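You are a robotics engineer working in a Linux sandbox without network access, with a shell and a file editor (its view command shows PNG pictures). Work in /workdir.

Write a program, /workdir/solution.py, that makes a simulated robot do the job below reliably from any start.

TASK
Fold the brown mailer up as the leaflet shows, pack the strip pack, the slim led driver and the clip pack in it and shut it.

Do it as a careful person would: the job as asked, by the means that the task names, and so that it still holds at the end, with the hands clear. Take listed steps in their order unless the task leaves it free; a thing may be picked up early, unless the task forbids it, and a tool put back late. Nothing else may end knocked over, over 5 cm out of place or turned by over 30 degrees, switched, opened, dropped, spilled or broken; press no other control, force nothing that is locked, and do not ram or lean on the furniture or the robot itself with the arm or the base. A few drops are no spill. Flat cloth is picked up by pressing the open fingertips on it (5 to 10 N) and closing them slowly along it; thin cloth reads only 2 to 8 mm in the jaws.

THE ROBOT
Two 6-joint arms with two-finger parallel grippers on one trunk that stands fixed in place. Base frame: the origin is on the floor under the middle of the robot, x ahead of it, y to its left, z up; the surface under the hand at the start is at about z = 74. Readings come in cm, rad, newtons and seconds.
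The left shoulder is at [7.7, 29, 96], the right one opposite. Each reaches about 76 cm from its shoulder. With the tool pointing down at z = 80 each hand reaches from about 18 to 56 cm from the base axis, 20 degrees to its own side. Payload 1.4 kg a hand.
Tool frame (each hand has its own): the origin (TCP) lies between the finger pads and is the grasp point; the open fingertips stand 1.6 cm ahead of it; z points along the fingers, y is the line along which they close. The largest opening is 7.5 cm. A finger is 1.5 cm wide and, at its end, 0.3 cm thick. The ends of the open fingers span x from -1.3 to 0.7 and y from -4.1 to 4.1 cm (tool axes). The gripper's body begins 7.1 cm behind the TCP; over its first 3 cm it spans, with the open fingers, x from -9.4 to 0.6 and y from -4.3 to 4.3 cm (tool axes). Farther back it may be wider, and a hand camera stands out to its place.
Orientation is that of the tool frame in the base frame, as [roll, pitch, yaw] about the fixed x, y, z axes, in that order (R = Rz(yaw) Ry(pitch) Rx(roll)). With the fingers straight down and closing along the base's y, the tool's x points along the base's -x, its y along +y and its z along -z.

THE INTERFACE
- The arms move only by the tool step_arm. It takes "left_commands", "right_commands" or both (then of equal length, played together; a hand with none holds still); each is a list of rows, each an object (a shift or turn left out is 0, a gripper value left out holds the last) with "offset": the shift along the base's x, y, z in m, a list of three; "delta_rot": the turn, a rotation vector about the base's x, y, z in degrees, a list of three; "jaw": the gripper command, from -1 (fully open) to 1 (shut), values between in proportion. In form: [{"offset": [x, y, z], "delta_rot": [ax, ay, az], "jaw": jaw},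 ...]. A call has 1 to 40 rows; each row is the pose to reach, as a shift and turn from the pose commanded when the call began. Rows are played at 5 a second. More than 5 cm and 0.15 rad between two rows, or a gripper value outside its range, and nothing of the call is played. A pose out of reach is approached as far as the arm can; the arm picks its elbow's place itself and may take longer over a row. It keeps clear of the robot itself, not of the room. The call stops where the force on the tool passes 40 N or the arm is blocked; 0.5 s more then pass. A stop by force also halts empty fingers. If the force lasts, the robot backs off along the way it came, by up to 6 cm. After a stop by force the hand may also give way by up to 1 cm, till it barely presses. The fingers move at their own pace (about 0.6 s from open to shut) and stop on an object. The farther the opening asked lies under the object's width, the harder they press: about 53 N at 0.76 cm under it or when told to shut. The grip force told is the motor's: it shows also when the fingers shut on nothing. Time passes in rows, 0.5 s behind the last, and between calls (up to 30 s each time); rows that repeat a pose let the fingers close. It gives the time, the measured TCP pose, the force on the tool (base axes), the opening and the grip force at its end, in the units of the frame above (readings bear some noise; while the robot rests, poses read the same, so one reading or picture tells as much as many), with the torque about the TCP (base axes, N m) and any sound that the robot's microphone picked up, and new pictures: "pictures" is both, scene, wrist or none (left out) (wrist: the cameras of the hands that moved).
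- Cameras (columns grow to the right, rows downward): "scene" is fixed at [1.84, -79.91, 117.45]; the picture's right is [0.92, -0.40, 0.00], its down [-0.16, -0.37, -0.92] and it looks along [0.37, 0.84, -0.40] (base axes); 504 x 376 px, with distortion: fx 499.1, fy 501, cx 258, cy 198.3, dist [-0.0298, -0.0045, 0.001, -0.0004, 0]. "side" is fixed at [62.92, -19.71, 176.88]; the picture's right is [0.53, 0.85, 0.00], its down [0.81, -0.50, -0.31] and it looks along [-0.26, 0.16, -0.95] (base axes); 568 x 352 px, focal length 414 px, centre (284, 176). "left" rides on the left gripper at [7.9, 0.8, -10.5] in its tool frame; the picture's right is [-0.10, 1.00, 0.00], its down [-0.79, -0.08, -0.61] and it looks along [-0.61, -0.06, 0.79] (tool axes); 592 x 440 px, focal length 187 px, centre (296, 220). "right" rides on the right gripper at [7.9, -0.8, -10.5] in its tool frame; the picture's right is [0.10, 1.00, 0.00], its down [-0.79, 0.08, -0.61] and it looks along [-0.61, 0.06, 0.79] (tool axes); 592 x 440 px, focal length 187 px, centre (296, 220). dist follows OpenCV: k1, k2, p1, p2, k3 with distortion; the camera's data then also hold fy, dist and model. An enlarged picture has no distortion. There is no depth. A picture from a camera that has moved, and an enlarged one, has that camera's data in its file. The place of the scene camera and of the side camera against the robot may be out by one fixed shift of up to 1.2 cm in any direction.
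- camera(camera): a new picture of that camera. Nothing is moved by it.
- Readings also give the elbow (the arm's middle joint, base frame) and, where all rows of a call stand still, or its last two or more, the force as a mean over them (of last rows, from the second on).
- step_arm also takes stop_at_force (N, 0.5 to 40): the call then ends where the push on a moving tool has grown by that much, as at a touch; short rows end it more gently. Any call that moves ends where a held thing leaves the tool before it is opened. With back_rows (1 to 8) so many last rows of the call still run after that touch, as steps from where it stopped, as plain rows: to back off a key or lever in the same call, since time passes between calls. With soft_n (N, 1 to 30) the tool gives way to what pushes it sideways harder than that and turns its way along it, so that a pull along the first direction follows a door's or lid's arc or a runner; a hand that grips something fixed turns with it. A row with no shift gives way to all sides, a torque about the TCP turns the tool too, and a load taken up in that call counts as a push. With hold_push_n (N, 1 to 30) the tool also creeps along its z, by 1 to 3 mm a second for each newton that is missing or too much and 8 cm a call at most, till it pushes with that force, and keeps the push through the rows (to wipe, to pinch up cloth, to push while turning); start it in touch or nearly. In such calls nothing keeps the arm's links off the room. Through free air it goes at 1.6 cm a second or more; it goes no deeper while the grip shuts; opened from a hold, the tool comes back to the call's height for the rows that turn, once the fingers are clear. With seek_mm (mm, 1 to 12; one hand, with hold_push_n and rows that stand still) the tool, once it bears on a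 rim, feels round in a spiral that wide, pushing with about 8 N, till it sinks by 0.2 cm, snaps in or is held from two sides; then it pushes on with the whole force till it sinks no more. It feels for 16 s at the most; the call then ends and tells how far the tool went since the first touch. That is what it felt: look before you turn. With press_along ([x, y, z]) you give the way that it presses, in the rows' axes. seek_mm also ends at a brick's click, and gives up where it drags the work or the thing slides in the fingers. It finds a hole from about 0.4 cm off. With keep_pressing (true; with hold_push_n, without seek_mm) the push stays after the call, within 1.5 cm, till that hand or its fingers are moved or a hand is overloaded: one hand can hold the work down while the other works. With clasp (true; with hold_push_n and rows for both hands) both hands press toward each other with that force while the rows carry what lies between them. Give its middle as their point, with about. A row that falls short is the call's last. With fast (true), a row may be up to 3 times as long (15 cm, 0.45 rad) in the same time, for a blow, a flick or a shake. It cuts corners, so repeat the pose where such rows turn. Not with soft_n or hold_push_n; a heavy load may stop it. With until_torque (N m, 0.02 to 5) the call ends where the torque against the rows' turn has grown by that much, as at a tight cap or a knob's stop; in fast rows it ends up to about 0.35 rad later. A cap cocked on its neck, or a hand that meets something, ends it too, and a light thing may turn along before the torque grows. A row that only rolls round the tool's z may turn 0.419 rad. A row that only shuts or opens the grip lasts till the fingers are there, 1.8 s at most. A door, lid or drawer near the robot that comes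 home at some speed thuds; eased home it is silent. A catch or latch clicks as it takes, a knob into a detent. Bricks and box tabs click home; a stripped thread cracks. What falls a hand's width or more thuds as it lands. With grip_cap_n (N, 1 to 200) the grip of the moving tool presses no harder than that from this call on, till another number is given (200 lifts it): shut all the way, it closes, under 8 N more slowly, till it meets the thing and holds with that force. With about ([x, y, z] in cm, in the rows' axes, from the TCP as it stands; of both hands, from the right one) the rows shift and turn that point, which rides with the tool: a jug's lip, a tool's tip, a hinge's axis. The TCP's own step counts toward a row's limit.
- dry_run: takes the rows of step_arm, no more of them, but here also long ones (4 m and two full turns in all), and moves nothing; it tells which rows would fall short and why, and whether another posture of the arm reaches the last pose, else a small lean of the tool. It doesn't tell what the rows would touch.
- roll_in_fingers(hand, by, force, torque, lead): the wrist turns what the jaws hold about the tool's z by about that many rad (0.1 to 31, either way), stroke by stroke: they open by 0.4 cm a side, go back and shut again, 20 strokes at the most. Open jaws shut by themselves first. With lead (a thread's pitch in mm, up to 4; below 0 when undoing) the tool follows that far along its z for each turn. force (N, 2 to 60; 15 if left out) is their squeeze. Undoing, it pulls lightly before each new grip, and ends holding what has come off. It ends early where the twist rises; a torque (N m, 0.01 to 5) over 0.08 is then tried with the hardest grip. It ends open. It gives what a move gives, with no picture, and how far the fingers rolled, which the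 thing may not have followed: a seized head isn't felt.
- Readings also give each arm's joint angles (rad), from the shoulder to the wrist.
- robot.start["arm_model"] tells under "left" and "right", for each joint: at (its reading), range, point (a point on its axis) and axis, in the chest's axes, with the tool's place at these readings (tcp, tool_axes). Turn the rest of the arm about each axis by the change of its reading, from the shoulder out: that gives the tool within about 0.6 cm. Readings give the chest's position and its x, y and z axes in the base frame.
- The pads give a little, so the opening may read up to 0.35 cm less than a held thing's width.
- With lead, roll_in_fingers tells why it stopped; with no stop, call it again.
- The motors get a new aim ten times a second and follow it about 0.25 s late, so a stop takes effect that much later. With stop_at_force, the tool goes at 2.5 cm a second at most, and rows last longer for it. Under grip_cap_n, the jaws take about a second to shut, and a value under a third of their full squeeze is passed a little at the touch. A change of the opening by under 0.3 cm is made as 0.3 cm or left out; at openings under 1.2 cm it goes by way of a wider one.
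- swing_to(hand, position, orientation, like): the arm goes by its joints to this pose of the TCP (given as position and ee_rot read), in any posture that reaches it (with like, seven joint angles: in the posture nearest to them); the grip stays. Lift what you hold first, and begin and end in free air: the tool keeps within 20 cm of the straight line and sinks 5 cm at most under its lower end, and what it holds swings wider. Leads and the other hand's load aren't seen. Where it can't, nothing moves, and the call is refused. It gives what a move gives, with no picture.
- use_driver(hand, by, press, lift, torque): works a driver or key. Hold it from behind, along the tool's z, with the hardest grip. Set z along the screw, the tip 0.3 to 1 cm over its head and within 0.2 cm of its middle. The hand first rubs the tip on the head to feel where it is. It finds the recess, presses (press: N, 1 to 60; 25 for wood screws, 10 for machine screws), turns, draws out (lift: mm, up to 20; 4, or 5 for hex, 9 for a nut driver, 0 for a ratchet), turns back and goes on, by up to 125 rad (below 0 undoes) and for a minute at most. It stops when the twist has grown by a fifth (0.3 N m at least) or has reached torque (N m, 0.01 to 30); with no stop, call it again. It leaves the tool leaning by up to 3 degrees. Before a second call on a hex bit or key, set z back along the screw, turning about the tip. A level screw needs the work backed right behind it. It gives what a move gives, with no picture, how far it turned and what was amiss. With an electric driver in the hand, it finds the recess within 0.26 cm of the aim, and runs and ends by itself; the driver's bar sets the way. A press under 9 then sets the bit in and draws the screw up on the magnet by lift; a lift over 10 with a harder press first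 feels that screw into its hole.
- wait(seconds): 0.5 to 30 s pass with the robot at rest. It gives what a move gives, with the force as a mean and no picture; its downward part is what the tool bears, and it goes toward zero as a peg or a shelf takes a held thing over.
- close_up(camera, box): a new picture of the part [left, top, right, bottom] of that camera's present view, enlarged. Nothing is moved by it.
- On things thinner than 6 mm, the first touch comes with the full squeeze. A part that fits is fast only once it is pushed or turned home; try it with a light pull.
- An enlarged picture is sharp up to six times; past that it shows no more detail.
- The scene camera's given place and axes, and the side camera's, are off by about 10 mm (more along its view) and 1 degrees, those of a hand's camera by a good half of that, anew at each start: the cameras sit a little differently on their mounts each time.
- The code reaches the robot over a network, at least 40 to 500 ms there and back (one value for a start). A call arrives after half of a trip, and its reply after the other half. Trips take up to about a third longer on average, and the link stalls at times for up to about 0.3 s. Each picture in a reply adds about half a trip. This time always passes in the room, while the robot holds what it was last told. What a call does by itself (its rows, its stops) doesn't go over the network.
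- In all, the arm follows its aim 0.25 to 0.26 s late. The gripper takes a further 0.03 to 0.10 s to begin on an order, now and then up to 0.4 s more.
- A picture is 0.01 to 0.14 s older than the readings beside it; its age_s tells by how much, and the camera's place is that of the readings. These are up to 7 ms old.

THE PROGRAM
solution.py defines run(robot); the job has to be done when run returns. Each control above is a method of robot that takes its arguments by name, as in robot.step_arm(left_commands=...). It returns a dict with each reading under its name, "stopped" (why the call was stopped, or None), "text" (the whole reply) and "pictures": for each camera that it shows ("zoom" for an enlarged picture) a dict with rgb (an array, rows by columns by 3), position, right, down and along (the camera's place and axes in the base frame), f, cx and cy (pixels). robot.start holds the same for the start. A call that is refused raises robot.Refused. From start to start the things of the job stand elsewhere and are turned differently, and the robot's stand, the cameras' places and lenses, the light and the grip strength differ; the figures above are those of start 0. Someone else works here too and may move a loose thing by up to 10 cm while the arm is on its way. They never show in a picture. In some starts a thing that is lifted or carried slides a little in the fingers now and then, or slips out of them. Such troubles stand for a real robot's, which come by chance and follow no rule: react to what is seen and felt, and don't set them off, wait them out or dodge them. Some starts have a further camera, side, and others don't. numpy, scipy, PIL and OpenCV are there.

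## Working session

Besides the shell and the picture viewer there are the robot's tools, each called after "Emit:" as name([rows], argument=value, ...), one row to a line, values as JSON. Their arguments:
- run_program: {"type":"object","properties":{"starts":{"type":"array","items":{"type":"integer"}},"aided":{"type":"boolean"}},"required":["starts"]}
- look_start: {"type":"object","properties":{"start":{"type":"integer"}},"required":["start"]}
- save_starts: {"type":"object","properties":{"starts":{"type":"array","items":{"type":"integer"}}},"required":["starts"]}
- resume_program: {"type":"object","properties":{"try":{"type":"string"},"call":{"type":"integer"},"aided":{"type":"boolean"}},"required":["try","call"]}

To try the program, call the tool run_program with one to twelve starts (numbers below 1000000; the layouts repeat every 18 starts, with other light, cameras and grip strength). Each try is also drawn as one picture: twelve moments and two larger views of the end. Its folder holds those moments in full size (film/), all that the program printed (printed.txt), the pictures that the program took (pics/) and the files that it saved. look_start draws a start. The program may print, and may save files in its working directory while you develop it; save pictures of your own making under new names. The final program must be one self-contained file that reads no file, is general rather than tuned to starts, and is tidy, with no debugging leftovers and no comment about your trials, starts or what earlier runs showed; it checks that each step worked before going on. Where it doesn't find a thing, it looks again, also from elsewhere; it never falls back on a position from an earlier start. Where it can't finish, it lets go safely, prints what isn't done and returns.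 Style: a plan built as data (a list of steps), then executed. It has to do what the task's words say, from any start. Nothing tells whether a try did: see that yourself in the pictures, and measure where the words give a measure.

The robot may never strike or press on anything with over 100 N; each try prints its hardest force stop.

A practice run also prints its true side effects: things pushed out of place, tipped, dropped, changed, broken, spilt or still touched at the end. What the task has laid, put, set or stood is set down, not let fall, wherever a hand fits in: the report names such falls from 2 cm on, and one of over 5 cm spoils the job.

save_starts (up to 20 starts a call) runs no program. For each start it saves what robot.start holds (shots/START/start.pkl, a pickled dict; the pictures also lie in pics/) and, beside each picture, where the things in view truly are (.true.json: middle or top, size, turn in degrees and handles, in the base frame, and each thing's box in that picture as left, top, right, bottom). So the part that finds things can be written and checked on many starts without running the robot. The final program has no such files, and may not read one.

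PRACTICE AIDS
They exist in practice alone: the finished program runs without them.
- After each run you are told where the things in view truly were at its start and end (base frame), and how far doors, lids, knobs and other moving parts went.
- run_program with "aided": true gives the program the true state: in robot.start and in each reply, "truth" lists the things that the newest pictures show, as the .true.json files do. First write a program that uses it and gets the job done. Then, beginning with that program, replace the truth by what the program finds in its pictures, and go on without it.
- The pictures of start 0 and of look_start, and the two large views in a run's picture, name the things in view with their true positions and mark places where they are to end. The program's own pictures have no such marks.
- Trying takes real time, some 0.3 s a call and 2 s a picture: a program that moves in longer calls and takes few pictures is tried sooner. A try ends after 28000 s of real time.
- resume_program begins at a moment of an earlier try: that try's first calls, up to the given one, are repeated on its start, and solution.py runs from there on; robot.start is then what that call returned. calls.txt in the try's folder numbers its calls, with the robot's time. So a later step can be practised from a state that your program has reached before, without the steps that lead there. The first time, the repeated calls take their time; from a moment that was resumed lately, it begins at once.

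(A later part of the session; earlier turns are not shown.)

```bash
cd /workdir && ./L 220 | head -60
```

```text
/workdir/runs/072_start2/
resumed 107.5_44.23_35.27_93.82_44.17_-35.49_93.93.pkl off [0.00 0.01 0.01 -0.02 -0.01 0.01 0.01]
#69 112s take_back_ear:980 R[9.3 17.0 4.5] lag[0.0 0.1 0.0] F[-3 0 1] w3.04 L[7.9 3.1 10.0] lag[-0.1 0.1 0.0] F[-4 2 0] w0.00 
  LOOK take_back_ear:981 0.2s err[0.14 0.11 -0.14] Rbe 0/0 
#72 115s take_back_ear:982 L[8.0 3.2 0.2] lag[-0.0 0.2 0.9] F[-6 1 22] w0.00 
#73 118s pry_ear:965 R[9.3 14.2 0.3] lag[-0.0 -0.1 0.2] F[-1 -0 1] w3.94 
   probe right tip seen-read [-0.12 0.17 -0.10] rot [0.0 -0.2 0.2] 125 0.86
#75 122s pry_ear:968 R[9.4 12.2 0.3] lag[-0.5 1.8 -0.5] F[-3 7 0] w4.00 
   probe right tip seen-read [-0.08 0.47 -0.21] rot [0.5 -0.1 0.3] 121 0.85
#77 127s pry_ear:972 R[9.4 10.2 4.6] lag[-0.5 1.8 -0.2] F[1 4 4] w3.97 Rbe=51
   probe right tip seen-read [-0.04 0.34 -0.09] rot [0.6 0.3 0.5] 83 0.53
#79 129s pry_ear:974 R[9.3 12.9 3.9] lag[-0.1 0.0 -0.1] F[3 -2 -1] w3.94 Rbe=23
   probe right tip seen-read [-0.21 0.06 -0.17] rot [0.2 0.1 0.1] 113 0.63
#81 131s take_back_ear:986 R[9.2 16.9 4.4] lag[-0.1 0.1 -0.1] F[1 0 -1] w3.04 
  LOOK take_back_ear:987 0.2s err[0.13 0.01 -0.29] Rbe 19/23 
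#84 136s take_back_ear:989 R[9.3 10.6 2.6] lag[0.0 0.4 -0.2] F[-1 2 2] w3.07 Rbe=38
#85 137s take_back_ear:991 R[9.0 11.1 1.6] lag[0.0 0.1 -0.0] F[-6 1 1] w1.15 Rbe=36
#86 139s take_back_ear:992/grip:680 R[9.0 10.9 1.8] lag[0.0 -0.1 0.2] F[-4 0 1] w0.22 Rbe=45
#87 141s take_back_ear:993 L[8.0 3.1 11.8] lag[0.0 0.1 -0.2] F[-1 0 -2] w0.00 
#88 142s raise_back_wall:1019 L[-0.6 16.1 16.1] lag[0.1 0.1 0.1] F[3 -1 -1] w3.01 
#89 146s raise_back_wall:1020 R[9.7 15.8 3.6] lag[-0.7 -0.3 0.1] F[1 -1 0] w0.22 box[3.4 -5.0 4.1] Rbe=38 back=68 base=3
#90 153s raise_back_wall:1022 L[9.1 17.2 9.0] lag[-0.0 0.0 -0.0] F[-5 -1 1] w3.01 box[-0.3 0.7 -2.1] 
  LOOK raise_back_wall:1024 0.2s err[-0.09 -0.20 -0.35] back 70/68 base 0/3 Rbe 40/38 
#93 156s raise_back_wall:1026 L[7.2 11.6 3.6] lag[0.1 0.0 0.0] F[-0 -1 2] w3.01 
#94 157s raise_back_wall:1027/grip:680 L[7.2 11.6 3.6] lag[0.0 0.0 0.0] F[-4 -0 1] w0.22 box[0.2 -0.1 -1.5] 
#95 159s raise_back_wall:1031 R[5.9 11.2 3.6] lag[0.1 -0.0 0.1] F[-1 0 1] w3.01 Rbe=24
#96 160s raise_back_wall:1032 R[4.0 17.0 6.9] lag[0.1 0.1 -0.1] F[-3 -0 0] w3.01 
#97 162s raise_back_wall:1033 L[5.6 11.6 3.8] lag[-0.2 -0.0 0.0] F[4 1 -2] w0.22 box[-0.4 -0.3 -0.6] back=88
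#98 167s raise_back_wall:1035 R[3.9 16.8 9.6] lag[-0.0 -0.1 0.0] F[-1 -0 -1] w4.00 box[-0.4 -0.3 -0.8] 
  LOOK raise_back_wall:1036 0.2s err[-0.13 -0.02 0.25] back 89/88 base 1/3 Rbe 20/24 
   !! #101 step_arm ['right hand out of reach, approached as far as the arm can: row 3 (row 3: joint 6 at its end (1 is at the shoulder); short by 2.1 cm and 0.035 rad)']
#101 170s raise_back_wall:1038 R[4.6 14.2 7.0] lag[0.0 0.0 0.0] F[0 1 2] w4.00 
STOPPED raise the back wall Trouble('row 3: joint 6 at its end (1 is at the shoulder); short by 2.1 cm and 0.035 rad')
final {'Rfe': 0, 'Router': 0, 'Rtop': 0, 'Rinner': 0, 'front': 0, 'Rbe': 24, 'back': 88, 'Lfe': 0, 'Rwing': 0, 'Louter': 1, 'Ltop': 0, 'Lbe': 1, 'Linner': 0, 'Lwing': 0, 'lid': 0, 'tuck': 0, 'base': 3}
```

```bash
cd /workdir && ls && wc -l src/*.py dev/harness.py && cat src/a_geometry.py src/b_mailer.py
```

```text
L
P
TR
build.py
dev
pics
runs
shots
solution.py
src
start0
states
states2
sub.py
tmp
  215 src/a_geometry.py
   59 src/b_mailer.py
  278 src/c_vision.py
  158 src/d_job.py
   68 src/d_setup.py
  144 src/e_poses.py
  318 src/f_fold.py
  181 src/g_pack.py
   96 src/h_shut.py
   40 src/i_plan.py
  195 dev/harness.py
 1752 total
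"""Folds a roll-end mailer from its flat blank, packs three things in it and shuts it.

Lengths are in cm and angles in degrees, joint angles and rotation vectors in rad. A pose is a
4 x 4 matrix. The mailer's frame lies on the table under the middle of its floor, with u toward
the lid, v to the left and z up. Poses and forces of the hands are written in that frame as for
the left hand, and are mirrored for the right one.
"""
import re
from itertools import islice

import cv2
import numpy as np
from scipy.optimize import least_squares
from scipy.spatial.transform import Rotation

TABLE = 74.0
TRUNK = np.array([14, 41, 86])  # the front upper corner of the slab that bears the arms
SIDE = {'left': 1, 'right': -1}
OTHER = {'left': 'right', 'right': 'left'}
U, V, UP = np.eye(3)


class Trouble(Exception):
    """A step did not work."""


# ---------------------------------------------------------------------------------- geometry

def sin(degrees):
    return np.sin(np.radians(degrees))


def cos(degrees):
    return np.cos(np.radians(degrees))


def unit(vector):
    return np.asarray(vector, float) / np.linalg.norm(vector)


def rotation(vector):
    return cv2.Rodrigues(np.asarray(vector, float))[0]


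def rotation_vector(matrix):
    return Rotation.from_matrix(matrix).as_rotvec()


def pose(position=(0, 0, 0), axes=np.eye(3)):
    result = np.eye(4)
    result[:3, :3], result[:3, 3] = axes, position
    return result


def inverse(frame):
    return pose(-frame[:3, :3].T @ frame[:3, 3], frame[:3, :3].T)


def apply(frame, points):
    return np.asarray(points, float) @ frame[:3, :3].T + frame[:3, 3]


def hinge(point, axis, degrees):
    turn = rotation(np.radians(degrees) * np.asarray(axis, float))
    return pose(point - turn @ point, turn)


def twist(six):
    return pose(six[:3], rotation(six[3:6]))


def flat(x, y, yaw, z=TABLE):
    return pose([x, y, z], rotation(np.radians(yaw) * UP))


def yaw_of(frame):
    return np.degrees(np.arctan2(frame[1, 0], frame[0, 0]))


def shifted(frame, shift):
    return pose(frame[:3, 3] + shift, frame[:3, :3])


def backed(frame, distance):
    """The pose that lies back along the fingers."""
    return frame @ pose([0, 0, -distance])


def blend(first, last, share):
    turn = rotation(share * rotation_vector(last[:3, :3] @ first[:3, :3].T))
    return pose(first[:3, 3] + share * (last[:3, 3] - first[:3, 3]), turn @ first[:3, :3])


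def mirrored(hand, frame):
    mirror = np.diag([1, SIDE[hand], 1, 1])
    return mirror @ frame @ mirror


def heading(azimuth):
    return np.array([cos(azimuth), sin(azimuth), 0])


def lean(azimuth, tilt):
    """The direction that is tilted from straight down toward an azimuth."""
    return sin(tilt) * heading(azimuth) - cos(tilt) * UP


FINGER_END = (0.08, 0, 1.6)
TCP = (0, 0, 0)
# The outer corners of a hand's camera, of its fingers' rail and of its wrist.
HULL = np.array([(x, sign * y, z) for sign in (-1, 1) for x, y, z in (
    (9.6, 2, -13.3), (9.6, 2, -10.6), (-9.4, 4.4, -6.4), (0.6, 4.4, -6.4), (-8, 4, -19), (-0.8, 4, -19))])


def tool(point, along, camera_side, part=FINGER_END):
    """The tool pose that has the given part of the tool at the point."""
    z = unit(along)
    x = unit(camera_side - (camera_side @ z) * z)
    axes = np.stack([x, np.cross(z, x), z], 1)
    return pose(point - axes @ part, axes)


# -------------------------------------------------------------------------------------- arms

class Arm:
    """An arm's kinematics, with the errors that set its true poses apart from its readings."""

    LOW = np.array([-2.583, -1.535, 0.035, -1.535, 0.035, -2.059])
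    HIGH = np.array([3.019, 2.059, 3.054, 1.535, 3.106, 2.059])
    SQUARE = np.array([0, 0, np.pi / 2, 0, np.pi / 2, 0])
    STIFFNESS = np.array([33000, 34000, 32000, 1500, 1400, 1050])  # N cm per rad
    # Spread of the errors: the arm's foot (6), its joints (6), its camera's mount (6).
    SPREAD = np.r_[1.5, 1, 0.6, [0.012] * 3, [0.015] * 3, [0.06] * 3, 0.6, 0.6, 0.9, [0.012] * 3]

    def __init__(self, hand, mount):
        self.sign = sign = SIDE[hand]
        self.points = np.array([[x, 30 * sign, z] for x, z in (
            (6, 92), (8, 96), (8, 122.4), (32.5, 128.4), (39.9, 128.4), (43.43, 128.4))])
        self.axes = np.array([-sign * UP, V, V, V, sign * UP, -sign * U])
        self.stretched = tool([56.53, 30 * sign, 124], U, -UP, TCP)
        self.given_mount = mount
        self.set_errors(np.zeros(18))

    def set_errors(self, errors):
        self.errors = errors
        self.foot = pose(self.points[0]) @ twist(errors[:6]) @ pose(-self.points[0])
        self.mount = self.given_mount @ twist(errors[12:])

    def chain(self, joints):
        """The tool pose, and each joint's point and axis."""
        frame, points, axes = np.eye(4), [], []
        for point, axis, turn in zip(self.points, self.axes, joints - self.SQUARE):
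            points.append(apply(frame, point))
            axes.append(frame[:3, :3] @ axis)
            frame = frame @ hinge(point, axis, np.degrees(turn))
        return frame @ self.stretched, np.array(points), np.array(axes)

    def joints(self, frame):
        """The joint angles for a tool pose, whatever their range."""
        x, z = frame[:3, 0], frame[:3, 2]
        wrist = frame[:3, 3] - 16.63 * z - 4.4 * x - [6, 30 * self.sign, 96]
        azimuth = np.arctan2(wrist[1], wrist[0])
        out = heading(np.degrees(azimuth))
        yaw = np.arcsin(np.clip(z @ np.cross(UP, out), -1, 1))
        pitch = (np.arctan2(-z[2], z @ out) + 1.5) % (2 * np.pi) - 1.5
        reach, height = wrist @ out - 2 - 7.4 * np.cos(pitch), wrist[2] + 7.4 * np.sin(pitch)
        upper, fore, span = 26.4, np.hypot(24.5, 6), np.hypot(reach, height)
        if not 3 < span < upper + fore:
            raise Trouble('a place is out of reach')
        shoulder = np.arctan2(reach, height) - np.arccos(
            (upper ** 2 + span ** 2 - fore ** 2) / (2 * upper * span))
        elbow = np.pi + np.arctan2(6, 24.5) - np.arccos(
            (upper ** 2 + fore ** 2 - span ** 2) / (2 * upper * fore))
        unrolled = -np.sin(pitch) * out - np.cos(pitch) * UP
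        roll = np.arctan2(np.cross(unrolled, x) @ z, unrolled @ x)
        return np.array([-self.sign * azimuth, shoulder, elbow, pitch - shoulder - elbow + np.pi / 2,
                         np.pi / 2 + self.sign * yaw, -self.sign * roll])

    def true_at(self, joints):
        return self.foot @ self.chain(joints + self.errors[6:12])[0]

    def true(self, read):
        return self.true_at(self.joints(read))

    def joints_for(self, true):
        return self.joints(inverse(self.foot) @ true) - self.errors[6:12]

    def told(self, true):
        return self.chain(self.joints_for(true))[0]

    def margin(self, true):
        """How far a pose keeps the joints from their ends and the hand from the trunk; below 0 it is out of reach."""
        try:
            joints = self.joints_for(true)
        except Trouble:
            return -1.0
        off_trunk = np.linalg.norm(np.maximum(np.abs(apply(true, HULL)) - TRUNK, 0), axis=1).min()
        return min(*(joints - self.LOW), *(self.HIGH - joints), (off_trunk - 1) / 10)

    def sprung(self, frame, force, part):
        """The aim at which the soft joints make a part of the tool exert a force at this pose."""
        joints = self.joints(frame)
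        _, points, axes = self.chain(joints)
        torques = np.cross(axes, apply(frame, part) - points) @ force
        return self.chain(joints + torques / self.STIFFNESS)[0]

    def between(self, first, last, share):
        """A pose on the straight way; wide turns follow the joints so as to stay in their range."""
        result = blend(first, last, share)
        if np.linalg.norm(rotation_vector(last[:3, :3] @ first[:3, :3].T)) > 0.5:
            joints = (1 - share) * self.joints(first) + share * self.joints(last)
            result[:3, :3] = self.chain(joints)[0][:3, :3]
        return result


# ------------------------------------------------------------------------------- the mailer

CARD = 0.27  # thickness
BASE_U, BASE_V = 5.9, 9.84  # creases around the floor
EAR_V, WING_V = 9.49, 8.7
LID_U, TUCK_U = 12.66, 24.15
TOP_V, INNER_V = 16.53, 17.21


def cut_blank():
    """For each panel: its parent, a point and the axis of its crease, and its outline when flat."""
    def symmetric(half):
        return half + [(u, -v) for u, v in half[::-1]]

    ear = [(6.3, EAR_V), (6.3, 14.7), (6.65, 15.05), (10.9, 15.05), (12.25, 12.6), (12.45, EAR_V)]
    panels = {
        'base': (None, BASE_U * U, V, symmetric([(BASE_U, BASE_V), (-BASE_U, BASE_V)])),
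        'front': ('base', -BASE_U * U, V, symmetric(
            [(-11.6, 0.01), (-11.73, 0.5), (-12.1, 0.9), (-12.65, 1.05), (-12.65, 9.6), (-BASE_U, 9.6)])),
        'back': ('base', BASE_U * U, -V, symmetric([(12.7, 9.6), (BASE_U, 9.6)])),
        'lid': ('back', LID_U * U, -V, symmetric([(24.2, 8.8), (LID_U, 8.8)])),
        'tuck': ('lid', TUCK_U * U, -V, symmetric(
            [(30.3, 6.1), (30.13, 6.95), (29.65, 7.65), (28.95, 8.13), (28.1, 8.3), (TUCK_U, 8.3)])),
    }
    for hand, sign in SIDE.items():
        for name, parent, crease, outline in (
                ('front ear', 'front', EAR_V, [(-u, v) for u, v in ear]),
                ('back ear', 'back', EAR_V, ear),
                ('wing', 'lid', WING_V, [(13.05, WING_V), (13.15, 9.7), (13.55, 10.7), (14.2, 11.65),
                                         (15.15, 12.65), (16.4, 13.6), (17.9, 14.55), (21.55, 14.55),
                                         (23.55, WING_V)]),
                ('outer', 'base', BASE_V, [(6.08, BASE_V), (6.08, 16.62), (-6.08, 16.62), (-6.08, BASE_V)]),
                ('top', hand + ' outer', TOP_V, [(5.68, TOP_V), (5.66, INNER_V), (-5.66, INNER_V), (-5.68, TOP_V)]),
                ('inner', hand + ' top', INNER_V, [(5.66, INNER_V), (5.33, 23.83), (-5.33, 23.83), (-5.66, INNER_V)])):
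            panels[f'{hand} {name}'] = (parent, sign * crease * V, sign * U, [(u, sign * v) for u, v in outline])
    return {name: (*rest, np.array(outline)) for name, (*rest, outline) in panels.items()}


PANELS = cut_blank()


def panel(name, angles):
    """The pose of a panel's middle plane. The angle 'base' tips the floor up about the back crease."""
    if name is None:
        return pose(CARD / 2 * UP)
    parent, point, axis, _ = PANELS[name]
    return panel(parent, angles) @ hinge(point, axis, angles.get(name, 0))


def spring_back(most):
    """The angle at which a crease comes to rest after it was bent so far."""
    return 0.58 * most - 8


def crease_force(angle, length, lever):
    """The force that bends a crease further."""
    return 0.047 * length * (0.42 * angle + 27) / lever
```

```bash
cd /workdir && cat src/d_job.py src/d_setup.py src/e_poses.py
```

```text
# ------------------------------------------------------------------------- moving the hands

OPEN = 7.5


class Job:
    """The robot's two hands, and what is known of the mailer and the things to pack."""

    def __init__(self, robot):
        self.robot, self.reading = robot, robot.start
        self.aims = {hand: self.read(hand) for hand in SIDE}
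        self.arms = {hand: Arm(hand, inverse(self.read(hand)) @ View(robot.start['pictures'][hand]).pose)
                     for hand in SIDE}
        self.place = flat(35, 0, 0)
        self.angles = dict.fromkeys(PANELS, 0.0)
        self.things = {}
        self.heard = ''

    def call(self, control, **arguments):
        reply = getattr(self.robot, control)(**arguments)
        if 'left_position' in reply:
            self.reading = reply
        self.heard += ' '.join(re.findall('heard: (.*)', reply['text']))
        return reply

    def read(self, hand):
        axes = Rotation.from_euler('xyz', self.reading[hand + '_ee_rot']).as_matrix()
        return pose(self.reading[hand + '_position'], axes)

    def width(self, hand):
        return self.reading[hand + '_width']

    def to_room(self, hand, frame):
        return self.place @ mirrored(hand, frame)

    def from_room(self, hand, frame):
        return mirrored(hand, inverse(self.place) @ frame)

    def true(self, hand):
        return self.arms[hand].true(self.read(hand))

    def at(self, hand):
        return self.from_room(hand, self.true(hand))

    def aim(self, hand):
        return self.from_room(hand, self.arms[hand].true(self.aims[hand]))

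    def margin(self, hand, poses):
        return min(self.arms[hand].margin(self.to_room(hand, frame)) for frame in poses)

    def pushing(self, hand, frame, force, part=FINGER_END):
        """The aim that makes a part of the tool exert a force when the tool is at this pose."""
        mirror = np.array([1, SIDE[hand], 1])
        force = self.place[:3, :3] @ (mirror * force)
        return self.from_room(hand, self.arms[hand].sprung(self.to_room(hand, frame), force, mirror * part))

    def command(self, hand, frame):
        aim = self.aims[hand]
        return {'offset': ((frame[:3, 3] - aim[:3, 3]) / 100).tolist(),
                'delta_rot': np.degrees(rotation_vector(frame[:3, :3] @ aim[:3, :3].T)).tolist()}

    def play(self, rows, widths, **options):
        """Plays rows of poses as the robot reads them. Tells whether it stopped at a touch."""
        hitches = 0
        while any(rows.values()):
            commands = {}
            for hand, way in rows.items():
                commands[hand + '_commands'] = [self.command(hand, frame) for frame in way[:40]]
                for row, width in zip(commands[hand + '_commands'], widths.get(hand, [])):
                    row['jaw'] = float(np.clip(1 - 2 * width / OPEN, -1, 1))
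            reply = self.call('step_arm', **commands, **options)
            stopped = reply['stopped'] or ''
            short = re.search(r'out of reach.*?row (\d+) \((.*?short by ([\d.]+) cm and ([\d.]+) rad)', reply['text'])
            hitches += bool(stopped or short)
            self.aims.update({hand: self.read(hand) if stopped or short else way[:40][-1]
                              for hand, way in rows.items()})
            if not stopped and not short:
                done = 40
            elif 'as much as was asked' in stopped:
                return True
            elif 'left the tool' in stopped and hitches < 20:
                done = int(re.search(r'row (\d+)', stopped).group(1)) - 1
            elif not stopped and float(short.group(3)) < 1 and float(short.group(4)) < 0.1 and hitches < 8:
                done = int(short.group(1))
            else:
                raise Trouble(stopped or short.group(2))
            bridge, _ = self.lay_out({hand: way[done:done + 1] for hand, way in rows.items()}, 4)
            widths = {hand: [*np.repeat(way[done:done + 1], len(bridge[hand])), *way[done + 1:]]
                      for hand, way in widths.items()}
            rows = {hand: bridge[hand] + way[done + 1:] for hand, way in rows.items()}
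        return False

    def lay_out(self, ways, step):
        """Rows from the present aims through the ways' poses, and the row at which each is reached."""
        rows, last, marks = {hand: [] for hand in ways}, dict(self.aims), []
        for goals in zip(*ways.values()):
            count = 1
            for hand, goal in zip(ways, goals):
                axes = [self.arms[hand].between(last[hand], goal, share)[:3, :3] for share in np.linspace(0, 1, 7)]
                turn = 6 * max(np.linalg.norm(rotation_vector(b @ a.T)) for a, b in zip(axes, axes[1:]))
                distance = np.linalg.norm(goal[:3, 3] - last[hand][:3, 3])
                count = max(count, int(np.ceil(max(distance / step, turn / 0.12) - 1e-6)))
            for hand, goal in zip(ways, goals):
                rows[hand] += [self.arms[hand].between(last[hand], goal, (k + 1) / count) for k in range(count)]
                last[hand] = goal
            marks.append(len(rows[hand]) - 1)
        return rows, marks

    def travel(self, ways, widths=None, step=2.5, hold=0, **options):
        """Leads hands through true poses in the room; a width is one for all poses or one for each."""
        ways = {hand: [self.arms[hand].told(frame) for frame in np.reshape(way, (-1, 4, 4))]
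                for hand, way in ways.items()}
        rows, marks = self.lay_out(ways, step)
        rows = {hand: way + way[-1:] * hold for hand, way in rows.items()}
        widths = {hand: np.interp(np.arange(len(rows[hand])), marks, np.broadcast_to(width, len(marks)))
                  for hand, width in (widths or {}).items() if width is not None}
        return self.play(rows, widths, **options)

    def move_both(self, ways, widths=None, **options):
        return self.travel({hand: self.to_room(hand, np.array(way)) for hand, way in ways.items()},
                           widths, **options)

    def move(self, hand, way, width=None, **options):
        return self.move_both({hand: way}, {hand: width}, **options)

    def grip(self, hand, frame, low=0.1, high=0.8):
        """Shuts the fingers at a pose, and tells whether they hold card."""
        self.move(hand, frame, 0, step=1, hold=2)
        return low < self.width(hand) < high

    def let_go(self, hand, width=3, back=7):
        here = self.at(hand)
        self.move(hand, here, width, hold=2)
        self.move(hand, backed(here, back), step=3)

    def settle(self, hand, frame):
        """Aims beyond a pose by what the hand lags behind; the aim's height is the pose's."""
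        here, aim = self.at(hand), self.aim(hand)
        position = aim[:3, 3] + frame[:3, 3] - here[:3, 3]
        position[2] = frame[2, 3]
        self.move(hand, pose(position, frame[:3, :3] @ here[:3, :3].T @ aim[:3, :3]), step=0.6, hold=1)

    def look(self, doubts=None, hands=SIDE, shift=1.0):
        """Measures the mailer's place, doubtful by shift, and the angles named: name -> (guess, doubt)."""
        views = [self.view(hand) for hand in hands]
        doubts = doubts or {}
        self.angles.update({name: guess for name, (guess, _) in doubts.items()})
        self.place, self.angles = fit_mailer(
            views, self.place, self.angles, {name: doubt for name, (_, doubt) in doubts.items()}, shift)

    def view(self, hand):
        picture = self.call('camera', camera=hand)['pictures'][hand]
        view, arm = View(picture), self.arms[hand]
        view.pose = self.true(hand) @ arm.mount
        view.mark_gripper(self.true(hand), self.width(hand))
        return view


# ---------------------------------------------------------- finding the blank, calibrating

# From the middle of the blank: ahead, outward, up; azimuth and tilt of the fingers; roll.
CALIBRATION_POSES = ((0, 14, 16, 0, 10, 0), (6, 12, 9, -50, 35, 60), (-2, 17, 7, -80, 40, -50),
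                     (8, 14, 14, -20, 25, -60), (2, 13, 8, -10, 5, 60), (10, 17, 11, -60, 45, 10),
                     (0, 10, 6, -40, 20, -10))


def look_for_blank(job):
    for x, y in ((34, 14), (42, 22), (30, 26)):
        job.travel({hand: mirrored(hand, tool([x, y, TABLE + 22], -UP, -U)) for hand in SIDE},
                   dict.fromkeys(SIDE, OPEN), step=4, hold=1)
        job.place, score = find_blank([job.view(hand) for hand in SIDE])
        if score > 0.45:
            return
    raise Trouble('the blank was not found')


def solve_errors(job, cameras, fingertips):
    """Fits both arms' errors and the blank's place to the camera poses and fingertips that were seen."""
    start = job.place

    def misses(state):
        job.place = start @ flat(*state[36:], 0)
        for arm, errors in zip(job.arms.values(), state[:36].reshape(2, 18)):
            arm.set_errors(errors)
        views = []
        for arm, joints, camera, weight in cameras:
            error = inverse(job.place @ camera) @ arm.true_at(joints) @ arm.mount
            views.append(weight @ np.r_[error[:3, 3], rotation_vector(error[:3, :3])])
        return views

    def costs(state):
        terms = [miss / (1 + miss @ miss / 40) ** 0.25 for miss in misses(state)]
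        for arm, width, rays in fingertips:
            tips = apply(inverse(arm.mount), np.add(FINGER_CORNER, width / 2 * V) * [[1, -1, 1], [1, 1, 1]])
            terms.append((tips[:, :2] / tips[:, 2:] - rays).ravel() / 0.0015)
        return np.concatenate(terms + [state / np.r_[Arm.SPREAD, Arm.SPREAD, 10, 10, 30]])

    first = np.concatenate([arm.errors for arm in job.arms.values()] + [np.zeros(3)])
    return np.linalg.norm(np.reshape(misses(least_squares(costs, first, max_nfev=8).x), (-1, 6)), axis=1)


def calibrate(job):
    """Views of the flat blank from many postures tell where hands and cameras truly are."""
    for _ in range(3):
        look_for_blank(job)
        middle = flat(np.clip(job.place[0, 3], 33, 40), job.place[1, 3] / 2, 0)
        cameras, fingertips = [], []
        for u, v, z, azimuth, tilt, roll in CALIBRATION_POSES:
            axes = hinge(np.zeros(3), heading(azimuth - 90), tilt) @ flat(0, 0, roll, 0) @ tool(UP, -UP, -U)
            job.travel({hand: middle @ mirrored(hand, pose([u, v, z], axes[:3, :3])) for hand in SIDE}, step=4, hold=2)
            for hand, arm in job.arms.items():
                view = job.view(hand)
                fit = Fit([view], job.place, job.angles, dict.fromkeys(PANELS, 0.01), 0.001, (1.5, 0.07))
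                if fit.matches > 100 and fit.support > 0.6:
                    doubt = np.linalg.inv(fit.information[-6:, -6:]) + np.diag(np.repeat([0.05, 0.003], 3) ** 2)
                    cameras.append((arm, arm.joints(job.read(hand)), inverse(job.place) @ fit.cameras[0],
                                    np.linalg.cholesky(np.linalg.inv(doubt)).T))
                tips = find_fingertips(view, job.true(hand), job.width(hand))
                if tips is not None:
                    fingertips.append((arm, job.width(hand), (tips - view.centre) / view.focus))
            misses = solve_errors(job, cameras, fingertips)
        if np.sum(misses < 8) >= 12:
            return
    raise Trouble('the views of the blank did not agree')


# ----------------------------------------------------------------------- poses of the hands

LOOKOUT = tool([-7, 15, 21], lean(-62, 38), -U)


def finger(which, width):
    """The end of one finger, on the side of the tool's y that is given by the sign."""
    return np.array([0.08, which * width / 2, 1.6])


def ear_panel(wall, wall_angle, ear_angle):
    return panel(f'left {wall} ear', {wall: wall_angle, f'left {wall} ear': ear_angle})


def holder(height):
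    """Shut fingers that hold the flat blank down."""
    return tool([8, 3, height], lean(-50, 18), V)


def on_ear(ear, reach, tilt=12, skew=0, width=4):
    """The lower of two open fingers at the back ear of the flat blank."""
    point = apply(ear_panel('back', 0, ear), [9.3, EAR_V + reach, -CARD / 2])
    return tool(point, lean(-90 - skew, tilt), heading(180 - skew), finger(1, width))


def low_grip(wall, ear, slant=22):
    """A grip on a back ear that is possible while its wall is low."""
    return ear_panel('back', wall, ear) @ tool([9, EAR_V + 2.1, 0], heading(-90 - slant), -U)


def high_grip(wall, ear):
    """A grip on a back ear that is possible once its wall is steep."""
    return ear_panel('back', wall, ear) @ tool([9.6, EAR_V + 2.1, 0], heading(-136), U)


def clamp(wall=90):
    """A grip on the front wall over its top edge."""
    return panel('front', {'front': wall}) @ tool([-10.1, 6, 0], heading(-33), V, TCP)


def scoop(wall, u, height, width):
    """The clamp's attitude, with its lower fingertip at a given place."""
    axes = clamp(wall)[:3, :3]
    return pose([u, 5.2, height] - axes @ finger(-np.sign(axes[2, 1]), width), axes)


# By the ear's angle: azimuth and tilt of the fingers, azimuth of the camera, height on the wall.
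EAR_SWEEP = {'back': {-30: (-90, 38, 200, 2.4), 20: (-90, 38, 215, 2.2), 60: (-88, 36, 242, 1.6),
                      100: (-65, 33, 250, 1.4), 135: (-54, 35, 258, 1.4), 165: (-41, 41, 258, 1.4)},
             'front': {-30: (-70, 34, 240, 2.2), 20: (-70, 34, 240, 2.0), 60: (-80, 32, 250, 1.6),
                       100: (-86, 27, 255, 1.4), 135: (-92, 27, 255, 1.4), 165: (-100, 25, 255, 1.4)}}


def ear_sweep(wall, wall_angle, ear):
    """Shut fingers behind an ear, and the way they push it."""
    table = EAR_SWEEP[wall]
    azimuth, tilt, camera, height = (np.interp(ear, list(table), column) for column in zip(*table.values()))
    frame = ear_panel(wall, wall_angle, ear)
    point = apply(frame, [(BASE_U + height) * (1 if wall == 'back' else -1), EAR_V + 4.5, -0.35])
    return tool(point, lean(azimuth, tilt), heading(camera)), frame[:3, 2]


def behind_lid(wall):
    """Shut fingers behind the upper corner of the lid, which stands in line with the back wall."""
    return tool(apply(panel('lid', {'back': wall}), [23.2, 7.2, -0.14]), lean(-82, 62), -U, (0.7, 0, 1.6))


BOTH_EARS = tool([1, EAR_V, 1.2], lean(0, 35), -U)


def astride(height):
    """The fingers on either side of a side wall."""
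    return tool([-1, 9.5, height], lean(0, 26), -U)


def side_tool(point, tilt, part):
    """The fingers close along v and are tilted inward."""
    return tool(point, cos(26) * lean(-90, tilt) + sin(26) * U, -U, part)


def roller(outer, fold, tilt, width):
    """One finger on the inner wall, which is folded so far from the outer one; and the way it pushes."""
    frame = panel('left inner', {'left outer': outer, 'left top': fold / 2, 'left inner': fold / 2})
    return side_tool(apply(frame, [-1.5, INNER_V + 4, -0.2]), tilt, (0.3, -width / 2 - 0.05, 1.6)), frame[:3, 2]


def roller_span(fold):
    """The tilt and width that put the roller's other finger on the upright outer wall."""
    tilt = min(50, 90 - fold / 2)
    inner = apply(roller(90, fold, tilt, 0)[0], (0.3, -0.05, 1.6))
    return tilt, min(7.4, (10.05 - inner[1]) / cos(tilt))


def squeezer(tilt, width, height):
    """The outer finger low on the outer wall."""
    return side_tool([-1.5, 10.02, height], tilt, (0.3, width / 2, 1.6))


def lid_grip(back):
    """A grip on the upright lid and its flat wing."""
    return tool(apply(panel('lid', {'back': back}), [LID_U + 8, 6.7, 0]), lean(-90, 52), UP)


def wing_roller(back, wing, gap):
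    """One finger on the wing, the other a gap behind the lid: pose, width and the way it pushes."""
    angles = {'back': back, 'left wing': wing}
    frame = panel('left wing', angles)
    point = apply(frame, [LID_U + 6.3, WING_V + 4.5, -CARD / 2 - 0.22 * max(0, cos(wing))])
    rear = apply(panel('lid', angles), [LID_U + 6.3, 0, -CARD / 2])[0] + gap
    width = max(0, rear - point[0])
    return tool(point + width / 2 * U, lean(-90, 52), UP), width, frame[:3, 2]


def tuck_sweep(back, tuck):
    """Shut fingers behind the tuck flap of the upright lid, and the way they push it."""
    frame = panel('tuck', {'back': back, 'tuck': tuck})
    part = (np.interp(tuck, [60, 120], [0.65, 0.1]), 0, 1.6)
    return tool(apply(frame, [TUCK_U + 4.6, 3, -CARD / 2]), lean(-75, 45), -U, part), frame[:3, 2]


def cross_tool(point, tilt, slant, part):
    """The fingers close along u; they are tilted toward the lid and slanted inward."""
    return tool(point, cos(slant) * lean(0, tilt) - sin(slant) * V, V, part)


def lid_cup(lid, tuck, tilt, slack):
    """One finger on the tuck flap, the other on the lid or some slack off it: pose and width."""
    angles = {'back': 90, 'lid': lid, 'tuck': tuck}
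    point, top = apply(panel('tuck', angles), [TUCK_U + 4, -3, -CARD / 2]), panel('lid', angles)
    width = (apply(top, [LID_U, 0, -CARD / 2]) - point) @ top[:3, 2] / (lean(0, tilt + 90) @ top[:3, 2]) + slack
    return cross_tool(point, tilt, np.interp(lid, [0, 40], [45, 22]), finger(-1, width)), width


def lid_press(lid, tilt, width):
    """The rear finger on the lid."""
    point = apply(panel('lid', {'back': 90, 'lid': lid}), [LID_U + 7.5, -3, -CARD / 2])
    return cross_tool(point, tilt, 22, finger(1, width))


def backstop(gap):
    """Shut fingers behind the back wall."""
    return tool([6.04 + gap, 1.5, 4], lean(-90, 62), -U, (0.65, 0, 1.6))
```

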